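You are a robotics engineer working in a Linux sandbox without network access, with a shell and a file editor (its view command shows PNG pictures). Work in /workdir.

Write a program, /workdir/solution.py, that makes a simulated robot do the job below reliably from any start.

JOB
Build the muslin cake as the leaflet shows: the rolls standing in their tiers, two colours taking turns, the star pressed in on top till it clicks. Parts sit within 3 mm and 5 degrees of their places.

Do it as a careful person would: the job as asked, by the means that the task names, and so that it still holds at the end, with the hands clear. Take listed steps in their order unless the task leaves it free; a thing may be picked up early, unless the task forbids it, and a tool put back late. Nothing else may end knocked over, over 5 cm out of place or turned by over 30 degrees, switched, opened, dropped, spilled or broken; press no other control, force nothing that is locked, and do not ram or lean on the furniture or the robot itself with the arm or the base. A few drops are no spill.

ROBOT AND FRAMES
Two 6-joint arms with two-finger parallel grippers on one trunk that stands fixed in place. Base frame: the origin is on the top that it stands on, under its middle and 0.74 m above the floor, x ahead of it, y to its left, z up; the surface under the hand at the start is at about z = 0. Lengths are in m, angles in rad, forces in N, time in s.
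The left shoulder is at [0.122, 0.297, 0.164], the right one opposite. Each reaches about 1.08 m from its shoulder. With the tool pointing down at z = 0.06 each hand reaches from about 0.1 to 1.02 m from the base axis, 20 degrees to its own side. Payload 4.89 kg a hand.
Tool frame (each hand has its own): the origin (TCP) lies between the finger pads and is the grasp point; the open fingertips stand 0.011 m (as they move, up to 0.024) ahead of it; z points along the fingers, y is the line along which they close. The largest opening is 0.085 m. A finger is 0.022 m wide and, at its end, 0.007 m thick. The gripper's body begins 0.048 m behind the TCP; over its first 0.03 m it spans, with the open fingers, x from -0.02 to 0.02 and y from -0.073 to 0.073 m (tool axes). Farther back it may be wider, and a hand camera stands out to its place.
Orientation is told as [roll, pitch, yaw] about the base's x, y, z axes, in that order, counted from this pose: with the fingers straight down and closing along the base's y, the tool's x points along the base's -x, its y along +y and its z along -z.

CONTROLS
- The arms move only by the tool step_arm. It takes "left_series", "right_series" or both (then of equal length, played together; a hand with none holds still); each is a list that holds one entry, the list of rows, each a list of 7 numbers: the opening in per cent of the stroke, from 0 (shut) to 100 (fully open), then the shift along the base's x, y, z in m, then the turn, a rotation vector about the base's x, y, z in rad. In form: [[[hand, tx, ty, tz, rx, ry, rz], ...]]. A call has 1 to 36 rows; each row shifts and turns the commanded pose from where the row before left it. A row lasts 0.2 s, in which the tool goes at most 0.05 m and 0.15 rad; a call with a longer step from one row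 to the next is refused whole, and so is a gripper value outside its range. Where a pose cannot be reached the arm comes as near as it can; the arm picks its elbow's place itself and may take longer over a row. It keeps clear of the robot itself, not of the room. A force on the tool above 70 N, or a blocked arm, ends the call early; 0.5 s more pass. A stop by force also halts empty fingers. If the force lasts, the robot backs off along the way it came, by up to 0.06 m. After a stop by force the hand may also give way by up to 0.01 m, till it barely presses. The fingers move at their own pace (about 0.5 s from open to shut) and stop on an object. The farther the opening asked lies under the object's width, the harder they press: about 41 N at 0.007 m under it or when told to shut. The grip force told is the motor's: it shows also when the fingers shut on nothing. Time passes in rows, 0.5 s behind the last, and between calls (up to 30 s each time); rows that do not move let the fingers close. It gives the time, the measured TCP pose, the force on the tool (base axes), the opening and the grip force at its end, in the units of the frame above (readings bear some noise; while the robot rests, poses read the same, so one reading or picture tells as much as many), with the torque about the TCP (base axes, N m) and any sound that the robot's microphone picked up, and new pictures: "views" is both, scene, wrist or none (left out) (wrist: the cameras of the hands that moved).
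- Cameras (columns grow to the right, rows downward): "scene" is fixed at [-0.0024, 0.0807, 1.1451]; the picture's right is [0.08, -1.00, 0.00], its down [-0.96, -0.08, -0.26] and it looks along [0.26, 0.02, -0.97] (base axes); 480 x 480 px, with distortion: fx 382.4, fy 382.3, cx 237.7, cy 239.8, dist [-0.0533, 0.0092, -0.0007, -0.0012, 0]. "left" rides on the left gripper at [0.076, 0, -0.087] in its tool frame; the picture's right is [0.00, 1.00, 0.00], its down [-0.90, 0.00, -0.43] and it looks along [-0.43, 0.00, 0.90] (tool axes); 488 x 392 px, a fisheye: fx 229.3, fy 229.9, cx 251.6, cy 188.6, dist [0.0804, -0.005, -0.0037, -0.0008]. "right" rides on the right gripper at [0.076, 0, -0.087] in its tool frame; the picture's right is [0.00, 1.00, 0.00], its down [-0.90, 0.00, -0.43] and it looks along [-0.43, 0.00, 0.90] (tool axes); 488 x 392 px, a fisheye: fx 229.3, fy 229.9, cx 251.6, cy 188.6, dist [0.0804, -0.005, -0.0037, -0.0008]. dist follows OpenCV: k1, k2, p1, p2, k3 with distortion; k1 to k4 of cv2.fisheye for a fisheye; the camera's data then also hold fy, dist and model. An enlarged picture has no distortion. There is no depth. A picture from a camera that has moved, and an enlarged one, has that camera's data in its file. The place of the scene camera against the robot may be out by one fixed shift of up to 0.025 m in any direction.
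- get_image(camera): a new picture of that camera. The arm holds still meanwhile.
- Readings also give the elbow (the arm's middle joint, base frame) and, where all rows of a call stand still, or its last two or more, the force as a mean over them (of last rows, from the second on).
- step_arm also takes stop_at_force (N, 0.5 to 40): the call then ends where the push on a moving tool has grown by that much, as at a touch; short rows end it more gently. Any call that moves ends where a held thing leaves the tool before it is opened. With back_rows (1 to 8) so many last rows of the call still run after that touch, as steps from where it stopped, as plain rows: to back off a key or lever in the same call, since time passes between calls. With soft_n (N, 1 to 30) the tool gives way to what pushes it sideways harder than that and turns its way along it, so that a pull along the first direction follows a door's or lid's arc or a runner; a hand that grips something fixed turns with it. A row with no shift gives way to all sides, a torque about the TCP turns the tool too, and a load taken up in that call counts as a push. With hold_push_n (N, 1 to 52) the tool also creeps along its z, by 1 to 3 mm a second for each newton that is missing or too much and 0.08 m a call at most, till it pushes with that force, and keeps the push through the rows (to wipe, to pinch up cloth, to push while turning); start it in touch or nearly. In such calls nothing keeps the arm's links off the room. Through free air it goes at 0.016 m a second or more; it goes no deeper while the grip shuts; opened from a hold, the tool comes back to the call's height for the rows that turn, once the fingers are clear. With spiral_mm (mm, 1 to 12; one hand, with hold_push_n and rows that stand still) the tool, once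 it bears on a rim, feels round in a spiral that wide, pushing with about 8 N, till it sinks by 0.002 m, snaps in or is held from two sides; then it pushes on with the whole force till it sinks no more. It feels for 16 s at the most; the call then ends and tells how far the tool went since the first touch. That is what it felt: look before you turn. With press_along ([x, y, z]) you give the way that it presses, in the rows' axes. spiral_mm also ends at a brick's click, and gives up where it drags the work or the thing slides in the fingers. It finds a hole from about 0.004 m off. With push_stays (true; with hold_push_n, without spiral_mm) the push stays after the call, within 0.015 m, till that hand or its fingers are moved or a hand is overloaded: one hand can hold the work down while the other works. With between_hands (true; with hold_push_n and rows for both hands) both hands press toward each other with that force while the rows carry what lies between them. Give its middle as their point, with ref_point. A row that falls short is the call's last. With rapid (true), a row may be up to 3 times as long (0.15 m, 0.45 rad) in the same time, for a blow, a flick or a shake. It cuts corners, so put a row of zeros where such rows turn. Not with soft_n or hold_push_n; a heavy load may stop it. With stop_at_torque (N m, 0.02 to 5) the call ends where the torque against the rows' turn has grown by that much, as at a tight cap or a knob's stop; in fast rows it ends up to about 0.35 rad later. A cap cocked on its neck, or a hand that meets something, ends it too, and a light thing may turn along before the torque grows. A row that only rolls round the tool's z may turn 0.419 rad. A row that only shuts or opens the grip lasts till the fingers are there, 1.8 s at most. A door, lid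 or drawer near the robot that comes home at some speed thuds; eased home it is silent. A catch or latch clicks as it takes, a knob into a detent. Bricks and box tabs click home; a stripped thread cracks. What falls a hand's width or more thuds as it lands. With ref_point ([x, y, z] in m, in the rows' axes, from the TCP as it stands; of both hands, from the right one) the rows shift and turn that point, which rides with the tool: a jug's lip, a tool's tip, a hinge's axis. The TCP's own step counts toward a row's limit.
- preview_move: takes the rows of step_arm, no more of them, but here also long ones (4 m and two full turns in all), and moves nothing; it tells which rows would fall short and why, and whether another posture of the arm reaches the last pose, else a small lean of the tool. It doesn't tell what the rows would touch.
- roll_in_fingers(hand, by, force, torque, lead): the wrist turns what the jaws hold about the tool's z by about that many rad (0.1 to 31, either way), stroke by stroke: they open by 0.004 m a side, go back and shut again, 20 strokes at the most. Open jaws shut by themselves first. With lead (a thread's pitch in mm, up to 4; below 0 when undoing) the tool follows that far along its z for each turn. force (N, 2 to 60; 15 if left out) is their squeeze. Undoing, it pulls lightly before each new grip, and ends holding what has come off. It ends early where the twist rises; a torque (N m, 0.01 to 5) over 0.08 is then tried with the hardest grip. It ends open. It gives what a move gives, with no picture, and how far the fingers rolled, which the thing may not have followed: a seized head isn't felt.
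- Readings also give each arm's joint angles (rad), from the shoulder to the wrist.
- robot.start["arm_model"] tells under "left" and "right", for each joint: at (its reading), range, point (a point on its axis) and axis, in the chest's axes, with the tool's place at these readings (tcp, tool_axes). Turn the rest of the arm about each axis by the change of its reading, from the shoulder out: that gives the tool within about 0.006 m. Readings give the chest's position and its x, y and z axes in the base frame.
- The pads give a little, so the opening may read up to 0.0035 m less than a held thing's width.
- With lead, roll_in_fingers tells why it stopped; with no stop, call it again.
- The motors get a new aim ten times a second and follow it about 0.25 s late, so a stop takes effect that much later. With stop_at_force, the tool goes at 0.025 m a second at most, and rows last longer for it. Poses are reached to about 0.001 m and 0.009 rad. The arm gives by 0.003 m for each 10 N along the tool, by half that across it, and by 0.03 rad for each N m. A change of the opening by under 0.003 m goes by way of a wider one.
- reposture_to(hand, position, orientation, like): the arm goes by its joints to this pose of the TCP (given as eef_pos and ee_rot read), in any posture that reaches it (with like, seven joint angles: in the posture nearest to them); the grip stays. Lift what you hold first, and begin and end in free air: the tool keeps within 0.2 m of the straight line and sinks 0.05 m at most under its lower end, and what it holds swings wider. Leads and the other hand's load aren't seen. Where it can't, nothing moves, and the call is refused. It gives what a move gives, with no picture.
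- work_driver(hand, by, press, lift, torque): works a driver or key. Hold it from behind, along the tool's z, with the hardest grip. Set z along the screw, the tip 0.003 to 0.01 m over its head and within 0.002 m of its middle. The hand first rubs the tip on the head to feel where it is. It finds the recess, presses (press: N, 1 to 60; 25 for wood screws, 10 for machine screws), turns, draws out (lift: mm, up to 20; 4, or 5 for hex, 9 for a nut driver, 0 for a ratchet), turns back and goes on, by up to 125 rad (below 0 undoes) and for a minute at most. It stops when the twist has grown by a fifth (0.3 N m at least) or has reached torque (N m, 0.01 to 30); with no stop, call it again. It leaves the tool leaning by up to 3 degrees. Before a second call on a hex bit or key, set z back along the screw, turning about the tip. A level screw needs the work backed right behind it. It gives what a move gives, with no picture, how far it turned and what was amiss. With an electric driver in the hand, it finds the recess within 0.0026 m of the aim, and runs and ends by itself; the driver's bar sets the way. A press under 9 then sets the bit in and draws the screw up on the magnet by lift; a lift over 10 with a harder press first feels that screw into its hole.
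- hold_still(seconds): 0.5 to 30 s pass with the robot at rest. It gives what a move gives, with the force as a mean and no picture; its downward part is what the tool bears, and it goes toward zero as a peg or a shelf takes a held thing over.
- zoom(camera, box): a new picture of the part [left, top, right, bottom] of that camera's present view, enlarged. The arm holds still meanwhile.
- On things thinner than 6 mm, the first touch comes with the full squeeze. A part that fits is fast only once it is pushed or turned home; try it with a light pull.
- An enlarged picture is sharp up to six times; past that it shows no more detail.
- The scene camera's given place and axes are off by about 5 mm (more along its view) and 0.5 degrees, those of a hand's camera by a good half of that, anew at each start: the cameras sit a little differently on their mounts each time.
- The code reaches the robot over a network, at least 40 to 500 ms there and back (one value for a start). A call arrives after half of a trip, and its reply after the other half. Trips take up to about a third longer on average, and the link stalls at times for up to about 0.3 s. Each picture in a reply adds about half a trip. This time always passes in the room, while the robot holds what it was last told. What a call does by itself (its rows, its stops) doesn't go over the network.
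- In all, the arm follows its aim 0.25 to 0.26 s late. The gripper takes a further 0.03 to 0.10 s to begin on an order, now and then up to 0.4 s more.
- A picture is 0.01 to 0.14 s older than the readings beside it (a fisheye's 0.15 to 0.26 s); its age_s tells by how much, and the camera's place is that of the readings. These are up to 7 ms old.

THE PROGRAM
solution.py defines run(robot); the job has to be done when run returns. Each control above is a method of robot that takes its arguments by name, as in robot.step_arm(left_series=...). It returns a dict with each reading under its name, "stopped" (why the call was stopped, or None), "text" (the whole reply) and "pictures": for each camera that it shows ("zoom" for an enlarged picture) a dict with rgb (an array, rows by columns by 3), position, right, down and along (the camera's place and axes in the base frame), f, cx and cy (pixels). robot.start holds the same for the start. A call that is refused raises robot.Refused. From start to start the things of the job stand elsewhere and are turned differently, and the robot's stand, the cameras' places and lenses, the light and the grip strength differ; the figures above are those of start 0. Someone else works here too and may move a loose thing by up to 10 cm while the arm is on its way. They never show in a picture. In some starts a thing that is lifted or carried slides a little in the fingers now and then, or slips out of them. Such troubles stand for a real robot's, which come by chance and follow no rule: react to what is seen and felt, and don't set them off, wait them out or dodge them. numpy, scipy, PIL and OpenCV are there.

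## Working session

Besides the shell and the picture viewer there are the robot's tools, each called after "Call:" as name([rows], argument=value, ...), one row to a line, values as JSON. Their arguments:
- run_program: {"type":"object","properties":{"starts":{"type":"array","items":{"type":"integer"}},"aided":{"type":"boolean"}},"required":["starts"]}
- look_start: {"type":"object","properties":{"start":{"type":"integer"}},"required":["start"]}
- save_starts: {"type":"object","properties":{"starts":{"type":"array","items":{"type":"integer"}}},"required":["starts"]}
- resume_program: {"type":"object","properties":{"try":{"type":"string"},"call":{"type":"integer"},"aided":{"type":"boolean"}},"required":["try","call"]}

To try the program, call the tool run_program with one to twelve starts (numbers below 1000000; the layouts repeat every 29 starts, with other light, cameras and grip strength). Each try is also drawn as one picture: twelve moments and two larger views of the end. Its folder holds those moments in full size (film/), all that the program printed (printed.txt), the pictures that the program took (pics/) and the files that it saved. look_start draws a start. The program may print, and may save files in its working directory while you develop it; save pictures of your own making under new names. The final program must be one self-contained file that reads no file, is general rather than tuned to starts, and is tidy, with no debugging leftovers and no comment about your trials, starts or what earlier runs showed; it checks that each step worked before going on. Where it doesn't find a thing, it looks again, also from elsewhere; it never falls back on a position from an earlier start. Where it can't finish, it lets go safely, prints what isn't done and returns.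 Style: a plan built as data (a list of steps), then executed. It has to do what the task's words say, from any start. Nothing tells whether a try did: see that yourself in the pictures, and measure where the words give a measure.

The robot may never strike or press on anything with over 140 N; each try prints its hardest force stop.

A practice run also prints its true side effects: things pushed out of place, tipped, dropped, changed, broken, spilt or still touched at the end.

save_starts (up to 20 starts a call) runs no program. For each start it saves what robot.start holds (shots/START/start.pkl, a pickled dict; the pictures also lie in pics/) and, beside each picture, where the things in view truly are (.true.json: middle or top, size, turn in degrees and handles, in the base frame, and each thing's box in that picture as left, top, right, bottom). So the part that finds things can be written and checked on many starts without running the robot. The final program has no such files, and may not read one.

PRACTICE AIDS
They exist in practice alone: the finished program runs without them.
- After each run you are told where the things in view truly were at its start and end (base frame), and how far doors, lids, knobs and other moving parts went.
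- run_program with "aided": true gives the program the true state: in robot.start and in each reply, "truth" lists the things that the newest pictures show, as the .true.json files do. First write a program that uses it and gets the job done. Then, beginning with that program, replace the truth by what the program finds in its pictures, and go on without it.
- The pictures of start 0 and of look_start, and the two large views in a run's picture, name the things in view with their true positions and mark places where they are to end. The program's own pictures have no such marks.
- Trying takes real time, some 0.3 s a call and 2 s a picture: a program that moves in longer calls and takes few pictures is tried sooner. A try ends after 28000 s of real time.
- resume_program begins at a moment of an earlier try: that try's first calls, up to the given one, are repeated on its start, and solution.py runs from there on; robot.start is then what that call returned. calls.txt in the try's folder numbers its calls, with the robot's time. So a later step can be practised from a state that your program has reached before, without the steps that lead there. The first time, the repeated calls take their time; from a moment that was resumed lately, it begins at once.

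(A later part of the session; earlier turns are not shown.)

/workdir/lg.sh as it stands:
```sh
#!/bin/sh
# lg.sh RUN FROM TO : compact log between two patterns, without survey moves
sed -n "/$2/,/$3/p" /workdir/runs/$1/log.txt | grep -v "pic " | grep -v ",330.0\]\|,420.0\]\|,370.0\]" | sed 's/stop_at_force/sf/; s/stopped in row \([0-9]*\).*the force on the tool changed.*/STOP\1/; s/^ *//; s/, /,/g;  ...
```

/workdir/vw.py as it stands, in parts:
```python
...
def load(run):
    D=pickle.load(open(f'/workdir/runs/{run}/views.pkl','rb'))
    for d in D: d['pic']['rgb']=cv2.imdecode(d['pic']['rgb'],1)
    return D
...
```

```bash
cd /workdir && grep -v "pic " runs/013_start2/log.txt | cut -c1-200 | tail -40; echo; grep -v "pic " runs/013_start4/log.txt | cut -c1-250 | tail -60
```

```text
    mv 2 l 20 P([388.9, 713.5, 420.0],1.04,0.00) err [-1.3, 1.9, 0.7] [-2, 4, -3] F [-0.7, -0.1, 0.0] w 85.4   
    mv 5 r 14 P([350.8, -27.5, 193.2],0.00,0.10) err [-0.5, -0.8, 1.3] [0, 0, -2] F [-0.8, 0.1, 0.0] w 85.4   
    mv 9 r 26 P([343.6, -27.5, 194.5],3.14,-0.25) err [0.6, 1.0, 0.8] [-4, 0, -3] F [0.4, -0.4, -0.5] w 85.4   
    mv 13 r 14 P([214.1, 33.6, 137.3],2.62,0.80) err [1.2, 0.5, 0.6] [1, -2, -5] F [-0.3, -1.1, 0.9] w 85.4   
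    mv 17 r 27 P([381.1, 78.4, 137.3],1.05,0.80) err [-0.8, -0.7, -0.0] [2, -1, 2] F [0.2, 0.2, -1.0] w 85.4   
    mv 21 r 14 P([320.0, -51.1, 194.5],1.57,-0.25) err [-0.8, 0.8, -0.2] [1, -2, 3] F [0.4, 0.2, 0.9] w 85.4   
    mv 25 r 23 P([214.1, -88.6, 137.3],3.67,0.80) err [-0.4, 0.6, 2.1] [-4, 0, -6] F [0.5, 0.3, -1.1] w 85.4   
ROLL <white muslin [220.7, 118.8, 0.0] ax[0.0, 0.0] s1.00>
    mv 28 r 22 P([248.2, 189.6, 158.0],1.20,0.00) err [-1.8, 2.1, -0.6] [-1, 3, -4] F [-0.2, 0.2, 0.2] w 58.0   
  fit_roll <white muslin [220.7, 118.8, 0.0] ax[0.0, 0.0] s1.00> -> <white muslin [220.3, 119.0, 0.0] ax[0.0, 0.0] s0.87> 0.2s
    mv 31 r 7 P([222.1, 122.5, 209.2],1.20,0.00) err [-1.8, -0.3, -0.4] [3, 1, -3] F [-0.4, 0.1, -0.4] w 58.0   
  fit_roll <white muslin [220.7, 118.8, 0.0] ax[0.0, 0.0] s1.00> -> <white muslin [220.3, 118.3, 0.0] ax[0.0, 0.0] s0.88> 0.1s
    mv 33 r 6 P([222.1, 122.5, 129.2],1.20,0.00) err [-1.2, -0.9, 0.0] [1, 2, -3] F [0.8, 0.1, -0.3] w 58.0   
  fit_roll <white muslin [220.7, 118.8, 0.0] ax[0.0, 0.0] s1.00> -> None 0.3s
Traceback (most recent call last):
  File "solution.py", line 1805, in run
    try: _run(Counting(robot))
         ~~~~^^^^^^^^^^^^^^^^^
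  File "solution.py", line 1744, in run
    preset(B,DATA[n]); {2:exp_bias,12:exp_arm,4:exp_tier}[n](B)
                       ~~~~~~~~~~~~~~~~~~~~~~~~~~~~~~~~~~~~~^^^
  File "solution.py", line 1687, in exp_bias
    t.foot=f.foot; g=hand_on(t,yaw,0,0.004,sh.grip_depth)
           ^^^^^^
AttributeError: 'NoneType' object has no attribute 'foot'

end cpu 3 wall 49

    mv 81 l 1 P([284.4, -53.0, 214.9],1.57,0.02) err [0.0, 0.0, 0.0] [0, -4, 0] F [1.0, -0.3, 0.2] w 24.8   
    mv 82 l 7 P([284.4, -52.5, 241.9],1.57,0.02) err [-0.5, 0.3, -0.2] [0, -4, 0] F [-0.1, 0.1, -0.6] w 24.8 stop_at_force   
    mv 83 l 3 P([284.4, -52.0, 267.9],1.57,0.02) err [-0.5, -0.4, 0.8] [0, -4, 0] F [-0.4, 0.3, -0.4] w 24.8   
  fit_tray <narrow tier [281.4, -52.6, 163.0] ax[0.0, 0.0] s0.93> -> <narrow tier [281.7, -53.0, 163.0] ax[0.0, 0.0] s0.99> 0.1s
    mv 87 l 17 P([148.6, 127.4, 181.7],0.00,-0.25) err [-0.3, -0.2, 0.8] [0, -1, 2] F [-0.6, 0.5, 0.3] w 24.8   
    mv 91 l 25 P([167.2, 127.4, 181.7],-3.14,-0.25) err [-0.1, 0.2, 0.3] [-4, -2, -3] F [0.8, -0.5, -0.8] w 24.8   
  fit_star <star [157.9, 127.4, 0.0] ax[0.0, 0.0] s1.00> -> <star [158.8, 129.4, -6.0] ax[0.0, 0.0] s0.69> 0.8s
  choose -> (<star [158.8, 129.4, -6.0] ax[0.0, 0.0] s1.00>, M(11.0,left,park[181.6, -843.5, 420.0],P([158.8, 129.4, 59.2],4.37,0.00),(-1.57, 0.0))) 0.1s
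    mv 95 l 14 P([158.8, 129.4, 127.2],4.37,0.00) err [-0.6, -0.3, 0.5] [1, 3, 3] F [-0.3, -0.1, 0.2] w 23.8   
  fit_star <star [158.8, 129.4, -6.0] ax[0.0, 0.0] s1.00> -> <star [159.5, 125.3, -6.6] ax[0.0, 0.0] s0.92> 0.5s
    mv 97 l 3 P([158.8, 129.4, 101.2],-1.91,0.00) err [-0.3, -0.3, 0.7] [-1, 3, 3] F [0.8, 1.1, -0.6] w 23.8   
    mv 98 l 10 P([158.8, 129.4, 59.2],-1.91,0.00) err [-0.3, -0.2, -0.1] [-1, 3, 3] F [-0.2, -0.2, 0.0] w 23.8 stop_at_force   
    mv 99 l 1 P([158.8, 129.4, 59.2],-1.91,0.00) err [-0.3, -0.2, 0.0] [-1, 3, 3] F [-0.9, 0.3, 0.9] w 10.0   
    mv 100 l 3 P([158.8, 129.4, 71.2],-1.91,0.00) err [-0.6, 0.1, -0.1] [-1, 3, 3] F [-0.1, 0.1, 0.1] w 10.0   
    mv 101 l 6 P([158.8, 129.4, 139.2],-1.91,0.00) err [-0.1, 0.1, -0.4] [-1, 3, 3] F [-1.0, 0.6, 0.3] w 10.0   
    mv 103 l 15 P([281.4, -132.8, 314.2],-1.57,-0.00) err [0.7, 0.1, -0.3] [0, 0, -1] F [-0.5, 0.0, -1.1] w 10.0   
  fit_tray <narrow tier [281.4, -52.6, 163.0] ax[0.0, 0.0] s0.93> -> <narrow tier [286.7, -48.8, 163.0] ax[0.0, 0.0] s0.96> 0.1s
    mv 106 l 7 P([286.7, -49.1, 284.2],-1.57,-0.00) err [0.1, 0.1, -0.2] [0, 0, -1] F [-0.2, -0.3, 0.2] w 10.0   
    mv 107 l 9 P([286.7, -49.1, 263.2],-1.57,-0.00) err [-0.2, 0.0, 9.4] [0, 0, -1] F [-0.1, 0.5, 0.9] w 10.0 stop_at_force soft_n stopped in row 7 (left hand): the force on the tool changed by as much as was asked; the commanded pose now lies on the
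foot [-0.2, 0.0, 7.4]
    mv 108 l 14 P([286.5, -49.1, 260.6],-1.57,-0.00) err [0.3, -0.2, 12.0] [0, 0, 0] F [-0.4, -0.7, -0.1] w 10.0 stop_at_force stopped in row 6 (left hand): the force on the tool changed by as much as was asked; the commanded pose now lies on the row
foot [0.1, -0.2, 7.4] clock: 168.7
left_eef_pos: [0.2868, -0.0493, 0.2726]
left_ee_rot: [0.0, -0.002, -1.572]
left_force: [-0.4, -0.7, -0.1]
left_torque: [-0.01, 0.02, 0.0]
left_widt 0.0], [0.0, 1.0, 0.0], [0.0, 0.0, 1.0]]
stopped in row 6 (left hand): the force on the tool changed by as much as was asked; the commanded pose now lies on the row's line, as far along as the tool got
    mv 109 l 14 P([286.8, -49.3, 260.6],-1.57,-0.00) err [0.6, -0.6, 12.0] [-5, -4, -1] F [0.0, 0.8, 1.2] w 10.0 stop_at_force stopped in row 9 (left hand): the force on the tool changed by as much as was asked; the commanded pose now lies on the row
foot [1.0, -1.1, 7.4] clock: 171.2
left_eef_pos: [0.2874, -0.0499, 0.2726]
left_ee_rot: [0.004, -0.007, -1.573]
left_force: [0.0, 0.8, 1.2]
left_torque: [-0.01, -0.04, 0.0]
left_widt 0.0], [0.0, 1.0, 0.0], [0.0, 0.0, 1.0]]
stopped in row 9 (left hand): the force on the tool changed by as much as was asked; the commanded pose now lies on the row's line, as far along as the tool got
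    mv 110 l 14 P([287.4, -49.9, 260.6],-1.57,-0.01) err [-0.2, 0.5, 12.0] [4, 2, 1] F [0.7, -0.2, 3.1] w 10.0 stop_at_force stopped in row 11 (left hand): the force on the tool changed by as much as was asked; the commanded pose now lies on the row'
foot [0.4, -0.4, 7.4] clock: 174.3
left_eef_pos: [0.2872, -0.0494, 0.2726]
left_ee_rot: [-0.002, -0.003, -1.572]
left_force: [0.7, -0.2, 3.1]
left_torque: [-0.05, -0.02, -0.03]
left_ .0], [0.0, 1.0, 0.0], [0.0, 0.0, 1.0]]
stopped in row 11 (left hand): the force on the tool changed by as much as was asked; the commanded pose now lies on the row's line, as far along as the tool got
    mv 111 l 14 P([287.2, -49.4, 260.6],-1.57,-0.00) err [0.2, -0.6, 11.6] [-6, -5, -1] F [-0.7, 2.8, 28.0] w 10.0 stop_at_force   
foot [1.0, -1.3, 7.0] clock: 177.9
left_eef_pos: [0.2874, -0.05, 0.2722]
left_ee_rot: [0.005, -0.009, -1.573]
left_force: [-0.7, 2.8, 28.0]
left_torque: [0.03, -0.04, 0.0]
left_width  -0.3555, 0.5847]
left joints allow a turn about the tool's z of: [2.269, -3.665]
chest position: [-0.0001, 0.0002, 0.164]
chest axes: [[1.0, 0.0, 0.0003], [0.0, 1.0, -0.0001], [-0.0003, 0.0001, 1.0]]
    mv 112 l 1 P([287.4, -50.0, 272.2],-1.57,-0.01) err [-0.9, 0.7, -12.2] [7, 4, 1] F [0.3, 0.0, -0.5] w 14.7   
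    mv 113 l 13 P([286.5, -49.2, 314.2],-1.57,-0.00) err [0.4, -0.0, -0.4] [0, 4, 0] F [-0.3, 0.4, -0.6] w 14.7 stop_at_force   
    mv 114 l 3 P([286.5, -49.1, 340.2],-1.57,-0.00) err [-0.0, -0.1, -0.1] [0, 4, 0] F [-0.5, 0.3, -0.1] w 14.7  {'heard': 'thud'} 
    mv 117 l 15 P([248.9, -48.8, 343.9],-0.00,-0.60) err [0.2, -0.7, 0.8] [-3, -2, -7] F [0.2, -0.6, -0.6] w 14.7   
    mv 121 l 25 P([324.4, -48.8, 343.9],-3.14,-0.60) err [0.5, -0.9, 0.2] [0, 6, 2] F [0.0, 0.4, 1.1] w 14.7   
end cpu 8 wall 176
```

```bash
cd /workdir && ls shots/2/pics; python3 -c "
import json
d=json.load(open('shots/2/pics/000_scene.true.json')); print(type(d), json.dumps(d)[:1500])
"; cat lay.py; cat runs/012_start2/printed.txt | head -30; grep -n "heard" runs/012_start2/log.txt | cut -c1-200
```

```text
000_left.json
000_left.png
000_left.true.json
000_right.json
000_right.png
000_right.true.json
000_scene.json
000_scene.png
000_scene.true.json
<class 'dict'> {"time_s": 0.0, "things": [{"name": "cake board", "centre": [0.32, -0.03, 0.059], "size": [0.192, 0.192, 0.118], "yaw": -90.0, "tilt": 0, "foot_top_z": [0.0, 0.118], "box": [160, 199, 236, 274]}, {"name": "rolled muslin", "centre": [0.293, 0.356, 0.038], "size": [0.044, 0.044, 0.075], "yaw": -51.0, "tilt": 0, "foot_top_z": [0.0, 0.075], "box": [102, 365, 128, 387]}, {"name": "rolled muslin", "centre": [0.076, 0.154, 0.038], "size": [0.044, 0.044, 0.075], "yaw": -71.0, "tilt": 0, "foot_top_z": [0.0, 0.075], "box": [232, 343, 250, 362]}, {"name": "rolled muslin", "centre": [0.34, 0.26, 0.038], "size": [0.044, 0.044, 0.075], "yaw": -80.0, "tilt": 0, "foot_top_z": [0.0, 0.075], "box": [110, 320, 135, 339]}, {"name": "rolled muslin", "centre": [0.221, 0.118, 0.038], "size": [0.044, 0.044, 0.075], "yaw": -35.0, "tilt": 0, "foot_top_z": [0.0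, 0.075], "box": [187, 295, 207, 316]}, {"name": "rolled muslin", "centre": [0.256, 0.247, 0.038], "size": [0.044, 0.044, 0.075], "yaw": -116.0, "tilt": 0, "foot_top_z": [0.0, 0.075], "box": [142, 335, 166, 355]}, {"name": "rolled muslin", "centre": [0.479, -0.029, 0.038], "size": [0.044, 0.044, 0.075], "yaw": 157.0, "tilt": 0, "foot_top_z": [0.0, 0.075], "box": [133, 189, 155, 214]}, {"name": "wide cake tier", "centre": [0.443, 0.202, 0.04], "size": [0.111, 0.111, 0.08], "yaw": -88.0, "tilt": 0, "foot_top_z": [0.0, 0.081], "box": [80, 264, 129, 310]}, {"name": "rolled face cloth", "centre": [0.169, -0.048, 0.029], "size": [0.033, 0.033, 0.058], 
import json,pickle,numpy as np,cv2
def truth(s):
    out={}
    for c in ('scene','left','right'):
        for x in json.load(open(f'/workdir/shots/{s}/pics/000_{c}.true.json'))['things']:
            out[(x['name'],tuple(x['centre']))]=x
    return list(out.values())
if __name__=='__main__':
    S=190
    M=np.full((4*230,5*400,3),255,np.uint8)
    names={}
    for s in range(20):
        d=pickle.load(open(f'shots/{s}/start.pkl','rb'))
        T=truth(s)
        ox,oy=(s%5)*400+230,(s//5)*230+190
        P=lambda p:(int(ox-p[1]*S),int(oy-p[0]*S))
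        cv2.putText(M,str(s),(ox-220,oy-160),0,0.7,(0,0,0),2)
        B={}
        for a in('left','right'):
            b=d['arm_model'][a]['point'][0];B[a]=np.array(b[:2]);cv2.circle(M,P(b),int(.075*S),(0,0,0),1)
            cv2.drawMarker(M,P(d[a+'_eef_pos']),(0,0,255),0,8)
        cv2.circle(M,P((0,0)),8,(0,0,0),-1)
        mind=[];gap=[]
        for x in T:
            names.setdefault(x['name'],x['size'])
            col={'rolled muslin':(255,100,0),'rolled face cloth':(0,160,0),'rolled sock':(200,0,255)}.get(x['name'],(0,100,160))
            cv2.circle(M,P(x['centre']),int(x['size'][0]/2*S),col,-1)
            if x['tilt']>2: print('TILT',s,x)
            c=np.array(x['centre'][:2])
            mind.append(min(np.linalg.norm(c-B[a]) for a in B))
            for y in T:
                if y is not x and 'roll' in x['name']: gap.append(np.linalg.norm(c-y['centre'][:2])-x['size'][0]/2-y['size'][0]/2)
        print(s,len(T),B['left'],B['right'],'closest to base',np.round(sorted(mind)[:3],3),'gap',np.round(sorted(gap)[:4],3),'pole',round(min(np.linalg.norm(x['centre'][:2]) for x in T if 'roll' in x['name']),3))
    print(names)
    cv2.imwrite('pics/lay.png',M)
stand muslin 1 (blue) in the board: the blue muslin did not go down into its place
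stand muslin 1 (blue) in the board: the blue muslin did not go down into its place
stand muslin 2 (white) in the board: the white muslin did not go down into its place
follow
    try: return _follow(self,poses,**o)
                ~~~~~~~^^^^^^^^^^^^^^^^
  File "solution.py", line 779, in follow
    self.read(self.robot.step_arm(**self.rows(part), **options))
              ~~~~~~~~~~~~~~~~~~~^^^^^^^^^^^^^^^^^^^^^^^^^^^^^^
  File "solution.py", line 1708, in g
    NCALL[0]+=1; r=f(**k)
                   ~^^^^^
    return self._answer()
           ~~~~~~~~~~~~^^
Refused: row 9 steps farther than a row can; nothing moved
```

```bash
cd /workdir && ./lg.sh 012_start2 "== stand muslin 2" "== stand muslin 4" 190
```

```text
== stand muslin 2 (white) in the board clock 823.6 745.7 cpu 133 wall 612
choose -> (<white muslin [478.5,-28.4,0.0] s0.89>,M(11.4,left,park[181.7,-843.8,420.0],P([478.5,-24.4,72.6],1.57,0.00),(1.53,0.004))) 0.6s
mv 455 l 11 P([478.5,-24.4,129.2],1.57,0.00) err [-0.9,-0.1,1.9] [-2,0,-9] F [-0.5,0.1,0.3] w 58.0   
fit_roll <white muslin [478.5,-28.4,0.0] s0.89> -> <white muslin [478.3,-29.1,0.0] s0.85> 0.0s
mv 457 l 3 P([478.3,-25.1,103.2],1.57,0.00) err [0.2,0.8,0.8] [-2,0,-9] F [0.2,-0.2,-0.2] w 58.0   
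mv 458 l 1 P([478.0,-25.7,103.2],1.57,0.00) err [0.3,1.3,-0.3] [-2,0,-9] F [0.7,0.1,-0.3] w 58.0   
mv 459 l 1 P([478.0,-26.3,103.2],1.57,0.00) err [0.3,0.4,0.0] [-2,0,-9] F [1.4,-0.2,-0.6] w 58.0   
mv 460 l 1 P([478.0,-25.6,103.2],1.57,0.00) err [0.6,1.2,-0.2] [-2,-1,-9] F [0.7,0.3,0.6] w 58.0   
mv 461 l 1 P([477.7,-26.2,103.2],1.57,0.00) err [0.2,1.2,-0.5] [-2,-1,-9] F [-0.6,-0.3,-0.2] w 58.0   
mv 462 l 8 P([477.7,-26.2,72.6],1.57,0.00) err [0.1,-0.0,-0.0] [-2,0,-9] F [-1.1,0.1,-0.1] w 58.0 sf   
mv 463 l 1 P([477.7,-26.2,72.6],1.57,0.00) err [0.2,-0.2,0.7] [-2,-2,-2] F [-1.5,-0.2,0.8] w 43.9   
mv 464 l 3 P([477.7,-26.2,84.6],1.57,0.00) err [0.0,1.6,-0.4] [-2,-2,-2] F [-0.7,0.4,0.4] w 43.9   
mv 465 l 5 P([477.7,-26.2,141.2],1.57,0.00) err [-1.0,0.2,0.0] [-2,0,-2] F [1.2,1.0,-0.7] w 43.9   
mv 467 l 10 P([322.8,34.7,227.3],1.53,0.00) err [-0.5,0.6,1.3] [2,0,-2] F [0.4,0.6,0.5] w 43.9   
fit_tray <board [320.1,-29.1,0.0] s1.39> -> <board [319.8,-29.4,0.0] s1.00> 0.1s
fit_roll <white muslin [322.2,32.8,155.3] ax[-0.0,-0.1] s0.89> -> <white muslin [321.9,31.7,155.3] ax[-0.0,-0.1] s0.77> 0.0s
mv 470 l 4 P([342.5,16.8,197.3],1.53,0.00) err [-1.0,0.4,-0.5] [-3,-4,-3] F [0.5,0.0,-0.2] w 43.9   
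mv 471 l 1 P([343.2,16.7,197.3],1.53,0.00) err [-1.8,0.6,-0.5] [-2,-2,-3] F [-0.5,0.5,0.0] w 43.9   
mv 472 l 1 P([344.1,16.4,197.3],1.53,0.00) err [-0.9,0.1,-0.6] [-2,-2,-3] F [0.6,0.1,0.0] w 43.9   
mv 473 l 1 P([343.4,16.9,197.3],1.53,0.00) err [-0.2,-0.4,-0.5] [-2,-2,-3] F [-0.2,-0.9,-0.9] w 43.9   
mv 474 l 1 P([342.6,17.3,197.3],1.53,0.00) err [0.6,-0.8,-0.5] [-2,-2,-3] F [-0.2,0.1,0.6] w 43.9   
mv 475 l 14 P([342.6,17.3,136.3],1.53,0.00) err [-0.0,0.9,-0.0] [-2,-2,-3] F [-0.3,0.3,0.2] w 43.9 sf   
mv 476 l 1 P([342.7,14.4,132.3],1.53,0.00) err [0.8,0.7,-0.5] [-3,-4,-3] F [-0.3,0.7,0.0] w 43.9 sf   
mv 477 l 1 P([341.7,13.6,132.3],1.53,0.00) err [0.2,0.7,-0.8] [-2,-2,-3] F [-0.6,-0.4,-0.4] w 43.9   
mv 478 l 1 P([342.2,13.3,132.3],1.53,0.00) err [0.0,0.2,-0.8] [-2,-2,-3] F [-0.2,0.0,-0.1] w 43.9   
mv 479 l 1 P([342.4,13.9,132.3],1.53,0.00) err [-0.2,-0.4,-0.8] [-2,-2,-3] F [0.0,0.3,-0.4] w 43.9   
mv 480 l 1 P([342.7,14.4,132.3],1.53,0.00) err [0.5,-0.4,-1.0] [-3,-2,-1] F [0.5,-0.7,0.4] w 43.9   
mv 481 l 10 P([342.7,14.4,95.3],1.53,0.00) err [0.1,-0.1,29.9] [-7,-2,-3] F [-0.4,-2.1,-0.2] w 43.9 sf STOP4
!! SETBACK ('the white muslin did not go down into its place',)
mv 482 l 14 P([342.8,14.8,185.2],1.52,0.01) err [-0.2,-0.1,-1.3] [5,-3,0] F [-0.2,-0.2,0.5] w 43.9 sf   
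mv 484 l 12 P([320.4,163.8,103.3],1.52,0.00) err [-0.1,0.8,1.2] [4,-1,0] F [-0.6,0.4,0.3] w 43.9   
mv 485 l 10 P([320.4,163.8,65.3],1.52,0.00) err [-1.1,0.4,8.0] [4,-1,0] F [-0.8,-0.3,0.5] w 43.9 sf STOP9
mv 486 l 1 P([319.3,164.2,73.3],1.52,-0.00) err [0.8,0.7,0.0] [0,-1,0] F [-0.2,-0.3,0.4] w 49.4   
mv 487 l 8 P([319.3,164.1,103.2],1.52,-0.00) err [1.6,0.3,0.7] [0,-1,0] F [0.2,-0.2,0.5] w 49.4 sf   
mv 488 l 3 P([319.3,164.1,129.2],1.52,-0.00) err [0.9,0.4,0.2] [0,-1,0] F [0.8,-1.0,0.1] w 49.4   
mv 490 l 30 P([181.7,843.6,420.0],1.60,0.00) err [0.5,0.1,0.2] [2,2,-5] F [-0.1,0.0,0.3] w 49.4   
mv 493 l 16 P([122.3,742.5,330.0],0.30,0.35) err [0.6,-0.1,0.8] [1,-3,4] F [-0.8,0.0,-0.4] w 49.4   
mv 497 l 7 P([122.3,742.5,330.0],0.30,-0.30) err [1.3,-0.1,1.3] [6,-2,-2] F [-0.7,-0.3,0.0] w 49.4   
mv 501 l 9 P([366.1,837.4,330.0],-0.30,-0.30) err [-1.6,1.4,-1.7] [4,-3,-1] F [0.2,-0.9,1.6] w 49.4   
mv 505 l 15 P([366.1,837.4,330.0],1.20,0.70) err [-0.3,-0.5,1.4] [1,1,-2] F [0.3,0.3,1.0] w 49.4   
mv 509 l 14 P([442.9,768.2,330.0],2.50,-0.30) err [1.6,0.4,-1.3] [3,0,-2] F [0.7,-0.6,-0.1] w 49.4   
mv 513 l 10 P([480.6,452.2,330.0],1.90,-0.30) err [1.0,-0.8,-0.4] [5,2,4] F [0.3,0.6,-0.6] w 49.4   
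mv 517 l 14 P([416.1,425.0,330.0],0.40,0.35) err [1.1,0.0,0.0] [-1,-3,-5] F [0.1,0.0,0.2] w 49.4   
mv 521 l 17 P([425.4,209.1,330.0],-1.70,0.70) err [0.8,-1.6,-0.9] [0,0,-4] F [-0.3,0.1,0.3] w 49.4   
mv 525 l 9 P([376.2,140.7,330.0],-1.90,-0.30) err [-0.7,0.1,-0.6] [0,-5,4] F [0.0,1.1,0.4] w 49.4   
mv 529 l 9 P([109.3,95.1,330.0],-1.00,-0.30) err [0.7,-1.6,1.2] [1,-5,-3] F [0.0,-0.4,0.3] w 49.4   
mv 533 l 7 P([116.3,-94.7,330.0],-1.20,-0.30) err [1.5,-0.0,1.7] [1,-2,5] F [0.3,-0.9,-0.4] w 49.4   
mv 536 l 34 P([181.7,843.6,420.0],1.60,0.00) err [1.1,-0.4,0.0] [2,2,2] F [0.7,-0.2,-0.9] w 49.4   
mv 539 r 16 P([122.3,-742.7,330.0],-0.30,0.35) err [-0.9,2.7,-1.9] [5,1,1] F [-0.1,-0.3,-0.1] w 85.4   
mv 543 r 7 P([122.3,-742.7,330.0],-0.30,-0.30) err [-0.0,1.9,-1.0] [1,2,3] F [0.3,-0.5,0.0] w 85.4   
mv 547 r 9 P([366.1,-837.6,330.0],0.30,-0.30) err [0.3,3.8,-3.0] [2,-1,3] F [-0.4,0.8,-0.5] w 85.4   
mv 551 r 16 P([366.1,-837.6,330.0],-1.20,0.70) err [1.1,-1.3,1.9] [0,7,2] F [-0.7,0.8,-0.4] w 85.4   
mv 555 r 14 P([442.9,-768.4,330.0],-2.50,-0.30) err [0.8,-1.9,2.0] [3,0,0] F [1.4,0.2,-0.7] w 85.4   
mv 559 r 10 P([480.6,-452.4,330.0],-1.90,-0.30) err [-0.9,-2.6,1.2] [6,2,2] F [-0.1,0.4,0.5] w 85.4   
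mv 563 r 14 P([416.1,-425.2,330.0],-0.40,0.35) err [0.3,-2.3,2.4] [2,2,6] F [0.8,0.0,-0.1] w 85.4   
mv 567 r 17 P([425.4,-209.3,330.0],1.70,0.70) err [-0.0,-1.4,2.9] [-4,2,5] F [-0.4,-0.7,-0.5] w 85.4   
mv 571 r 9 P([376.2,-140.9,330.0],1.90,-0.30) err [2.0,-0.4,2.5] [-1,-7,2] F [1.3,-0.7,0.2] w 85.4   
mv 575 r 9 P([109.3,-95.3,330.0],1.00,-0.30) err [-0.5,-1.9,4.4] [-3,-8,2] F [0.3,0.2,-0.2] w 85.4   
mv 579 r 8 P([116.3,94.5,330.0],1.20,-0.30) err [2.1,-1.1,-1.2] [1,6,-3] F [-0.1,-1.1,-0.5] w 85.4   
mv 582 r 34 P([181.7,-843.8,420.0],-1.60,0.00) err [1.3,0.1,-2.3] [7,-7,0] F [-0.4,0.0,0.2] w 85.4   
mv 585 l 32 P([77.5,187.3,218.3],1.57,0.10) err [0.3,-0.3,-2.5] [6,1,1] F [0.5,0.7,-0.2] w 49.4   
fit_roll <white muslin [77.5,155.0,0.0] s0.65> -> <white muslin [75.6,154.7,0.0] s0.85> 0.0s
mv 589 l 6 P([222.5,149.8,218.3],1.57,0.10) err [2.4,1.2,-0.8] [4,1,1] F [0.2,0.1,-0.6] w 49.3   
fit_roll <white muslin [222.5,117.5,0.0] s0.59> -> <white muslin [220.5,118.8,0.0] s0.86> 0.0s
mv 593 l 5 P([317.5,194.8,218.3],1.57,0.10) err [1.7,-1.8,-1.2] [4,1,0] F [-0.1,0.2,-0.4] w 49.3   
fit_roll <white muslin [317.5,162.5,0.0] s0.51> -> <white muslin [318.7,162.4,0.0] s0.86> 0.0s
choose -> (<white muslin [220.5,118.8,0.0] s0.86>,M(12.0,left,park[181.7,-843.8,420.0],P([220.5,122.8,72.6],1.57,0.00),(1.53,0.004))) 0.6s
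mv 597 l 9 P([220.5,122.8,129.2],1.57,0.00) err [-0.8,0.4,0.6] [4,2,-5] F [0.4,0.8,0.2] w 58.3   
fit_roll <white muslin [220.5,118.8,0.0] s0.86> -> <white muslin [220.6,118.1,0.0] s0.88> 0.0s
mv 599 l 3 P([220.6,122.1,103.2],1.57,0.00) err [0.2,-0.8,0.2] [4,2,-5] F [-0.3,-0.5,-0.4] w 58.3   
mv 600 l 1 P([220.4,122.7,103.2],1.57,0.00) err [-0.4,-1.4,1.2] [4,0,-5] F [-0.2,-0.1,-0.5] w 58.3   
mv 601 l 1 P([220.9,123.4,103.2],1.57,0.00) err [0.1,-0.6,0.9] [2,2,-5] F [-0.2,0.2,0.2] w 58.3   
mv 602 l 1 P([220.6,122.7,103.2],1.57,0.00) err [0.1,-1.4,0.6] [4,2,-5] F [-0.8,0.0,0.1] w 58.3   
mv 603 l 1 P([220.5,123.4,103.2],1.57,0.00) err [0.4,-0.6,0.8] [2,2,-5] F [0.3,-0.7,0.3] w 58.3   
mv 604 l 8 P([220.5,123.4,72.6],1.57,0.00) err [-0.4,-0.8,0.7] [4,2,-5] F [0.3,-1.0,-0.7] w 58.3 sf   
mv 605 l 1 P([220.5,123.4,72.6],1.57,0.00) err [-0.5,-0.8,1.1] [2,2,-5] F [0.7,0.1,-0.2] w 43.3   
mv 606 l 3 P([220.5,123.4,84.6],1.57,0.00) err [0.6,-0.2,-0.6] [4,2,-5] F [0.3,0.5,-0.9] w 43.3   
mv 607 l 5 P([220.5,123.4,141.2],1.57,0.00) err [0.8,-1.1,1.0] [4,2,-5] F [-0.5,0.0,-0.6] w 43.3   
mv 609 l 9 P([322.6,34.7,227.7],1.53,-0.00) err [-0.3,-2.1,-1.0] [5,0,2] F [0.1,0.5,-0.3] w 43.3   
fit_tray <board [319.8,-29.4,0.0] s1.39> -> <board [319.9,-28.9,0.0] s1.00> 0.1s
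fit_roll <white muslin [322.1,28.4,153.0] ax[-0.0,-0.3] s0.86> -> <white muslin [321.0,28.3,153.0] ax[-0.0,-0.3] s0.80> 0.0s
mv 612 l 4 P([343.5,18.3,197.7],1.53,-0.00) err [1.1,-1.6,-1.4] [5,0,2] F [0.5,-0.2,-0.3] w 43.3   
mv 613 l 1 P([342.5,19.4,197.7],1.53,-0.00) err [1.2,-1.7,-0.7] [5,0,2] F [-0.1,0.0,0.1] w 43.3   
mv 614 l 14 P([342.5,19.4,136.7],1.53,-0.00) err [0.8,-1.6,0.6] [5,0,2] F [0.3,0.5,-0.4] w 43.3 sf   
mv 615 l 1 P([342.6,16.4,132.7],1.53,-0.00) err [0.2,-0.7,0.5] [5,0,2] F [-0.7,0.0,-0.1] w 43.3 sf   
mv 616 l 1 P([343.2,15.8,132.7],1.53,-0.00) err [0.4,-1.0,0.4] [5,0,2] F [-0.3,-0.9,-0.8] w 43.3   
mv 617 l 10 P([343.2,15.8,95.7],1.53,-0.00) err [-0.3,-1.6,2.2] [5,0,2] F [-0.3,-0.1,0.9] w 43.3 sf STOP10
mv 618 l 1 P([342.9,14.2,97.9],1.53,-0.01) err [0.0,0.0,0.0] [0,0,0] F [-0.3,0.2,-1.2] w 48.8   
mv 619 l 8 P([342.9,14.0,127.5],1.53,-0.01) err [0.8,1.3,-0.2] [0,0,0] F [-0.4,0.2,-0.4] w 48.8 sf   
mv 620 l 3 P([342.9,13.8,153.5],1.53,-0.01) err [-0.1,0.6,0.3] [0,0,0] F [0.0,-1.0,0.2] w 48.8   
fit_roll <white muslin [342.2,10.7,24.0] s0.80> -> <white muslin [342.3,10.1,24.0] s0.88> 0.0s
== stand muslin 3 (blue) in the board clock 1103.0 1025.4 cpu 158 wall 798
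choose -> (<blue muslin [340.0,260.0,0.0] s0.77>,M(11.4,left,park[181.7,-843.8,420.0],P([336.5,262.0,72.6],2.62,0.00),(2.57,0.004))) 0.8s
mv 624 l 11 P([336.5,262.0,129.2],2.62,0.00) err [2.1,-0.1,0.6] [-4,3,-3] F [-0.1,-0.3,0.4] w 58.0   
fit_roll <blue muslin [340.0,260.0,0.0] s0.77> -> <blue muslin [340.0,260.3,0.0] s0.89> 0.0s
mv 626 l 3 P([336.6,262.3,103.2],2.62,0.00) err [2.3,1.9,0.8] [-3,2,-3] F [0.1,0.5,0.4] w 58.0   
mv 627 l 1 P([334.5,260.6,103.2],2.62,0.00) err [1.7,0.9,-0.1] [-3,2,-3] F [0.9,-1.3,0.3] w 58.0   
mv 628 l 1 P([334.8,261.3,103.2],2.62,0.00) err [1.4,0.2,0.0] [-3,2,-3] F [0.6,0.6,0.3] w 58.0   
mv 629 l 1 P([335.1,262.0,103.2],2.62,0.00) err [0.7,1.1,-0.1] [-3,2,-5] F [0.1,-0.4,-0.5] w 58.0   
mv 630 l 1 P([335.8,261.3,103.2],2.62,0.00) err [0.9,1.1,0.1] [-3,2,-4] F [-0.9,-0.5,0.1] w 58.0   
mv 631 l 8 P([335.8,261.3,72.6],2.62,0.00) err [-0.0,1.3,-1.0] [-3,2,-4] F [-0.8,-0.6,0.1] w 58.0 sf   
mv 632 l 1 P([335.8,261.3,72.6],2.62,0.00) err [-0.0,1.3,-0.7] [-3,2,-4] F [0.1,-0.5,-0.2] w 43.8   
mv 633 l 3 P([335.8,261.3,84.6],2.62,0.00) err [0.7,1.9,-1.4] [-3,2,-5] F [0.7,-0.1,-0.8] w 43.8   
mv 634 l 5 P([335.8,261.3,141.2],2.62,0.00) err [2.1,2.1,0.4] [-3,2,-3] F [0.9,0.1,-0.2] w 43.8   
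mv 637 l 51 P([266.2,6.0,225.9],-3.72,-0.00) err [0.5,1.1,-0.4] [-8,5,-6] F [-0.9,-0.5,-1.0] w 43.3   
fit_tray <board [319.9,-28.9,0.0] s1.39> -> <board [320.4,-29.0,0.0] s1.00> 0.1s
fit_roll <blue muslin [270.4,3.9,153.6] ax[0.3,0.4] s0.77> -> <blue muslin [270.5,3.7,153.6] ax[0.3,0.4] s0.84> 0.1s
mv 640 l 4 P([291.0,14.6,195.9],2.57,-0.00) err [-0.7,1.9,-1.3] [-2,-3,-6] F [0.3,0.1,0.2] w 43.3   
mv 641 l 1 P([291.5,13.1,195.9],2.57,-0.00) err [-0.2,1.4,-1.4] [-1,-1,-6] F [0.1,0.8,0.1] w 43.3   
mv 642 l 14 P([291.5,13.1,134.9],2.57,-0.00) err [-0.0,0.8,-0.4] [-2,-3,-6] F [-0.4,0.3,-0.2] w 43.3 sf   
mv 643 l 1 P([294.1,11.6,130.9],2.57,-0.00) err [0.3,0.1,0.0] [-2,-3,-6] F [-0.7,-0.9,0.5] w 43.3 sf   
mv 644 l 1 P([293.2,13.1,130.9],2.57,-0.00) err [0.5,-0.5,0.2] [-2,-3,-6] F [-0.1,0.2,-0.7] w 43.3   
mv 645 l 1 P([292.9,13.8,130.9],2.57,-0.00) err [1.1,0.0,-0.3] [-2,-3,-6] F [-0.8,0.5,-0.7] w 43.3   
mv 646 l 1 P([292.3,13.4,130.9],2.57,-0.00) err [0.7,0.0,-0.4] [-2,-3,-6] F [-0.4,0.8,-0.1] w 43.3   
mv 647 l 1 P([292.7,13.3,130.9],2.57,-0.00) err [-0.3,1.2,-0.4] [-2,-3,-6] F [0.1,0.8,-0.3] w 43.3   
mv 648 l 10 P([292.7,13.3,93.9],2.57,-0.00) err [0.1,0.5,2.3] [-2,-3,-6] F [0.6,-0.8,1.0] w 43.3 sf STOP10
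mv 649 l 1 P([292.8,13.8,96.2],2.56,0.00) err [-0.6,0.8,-0.1] [0,0,0] F [-0.4,-0.3,-0.3] w 48.8   
mv 650 l 8 P([292.7,13.9,127.5],2.56,0.00) err [0.2,1.2,0.6] [-2,1,0] F [-0.2,0.5,-0.4] w 48.8 sf   
mv 651 l 3 P([292.7,13.9,153.5],2.56,0.00) err [0.3,1.3,-0.5] [-2,1,0] F [0.2,-0.6,0.9] w 48.8   
fit_roll <blue muslin [297.7,10.3,24.0] s0.84> -> <blue muslin [296.6,11.0,24.0] s0.86> 0.1s
== stand muslin 4 (white) in the board clock 1160.3 1025.4 cpu 160 wall 835
```

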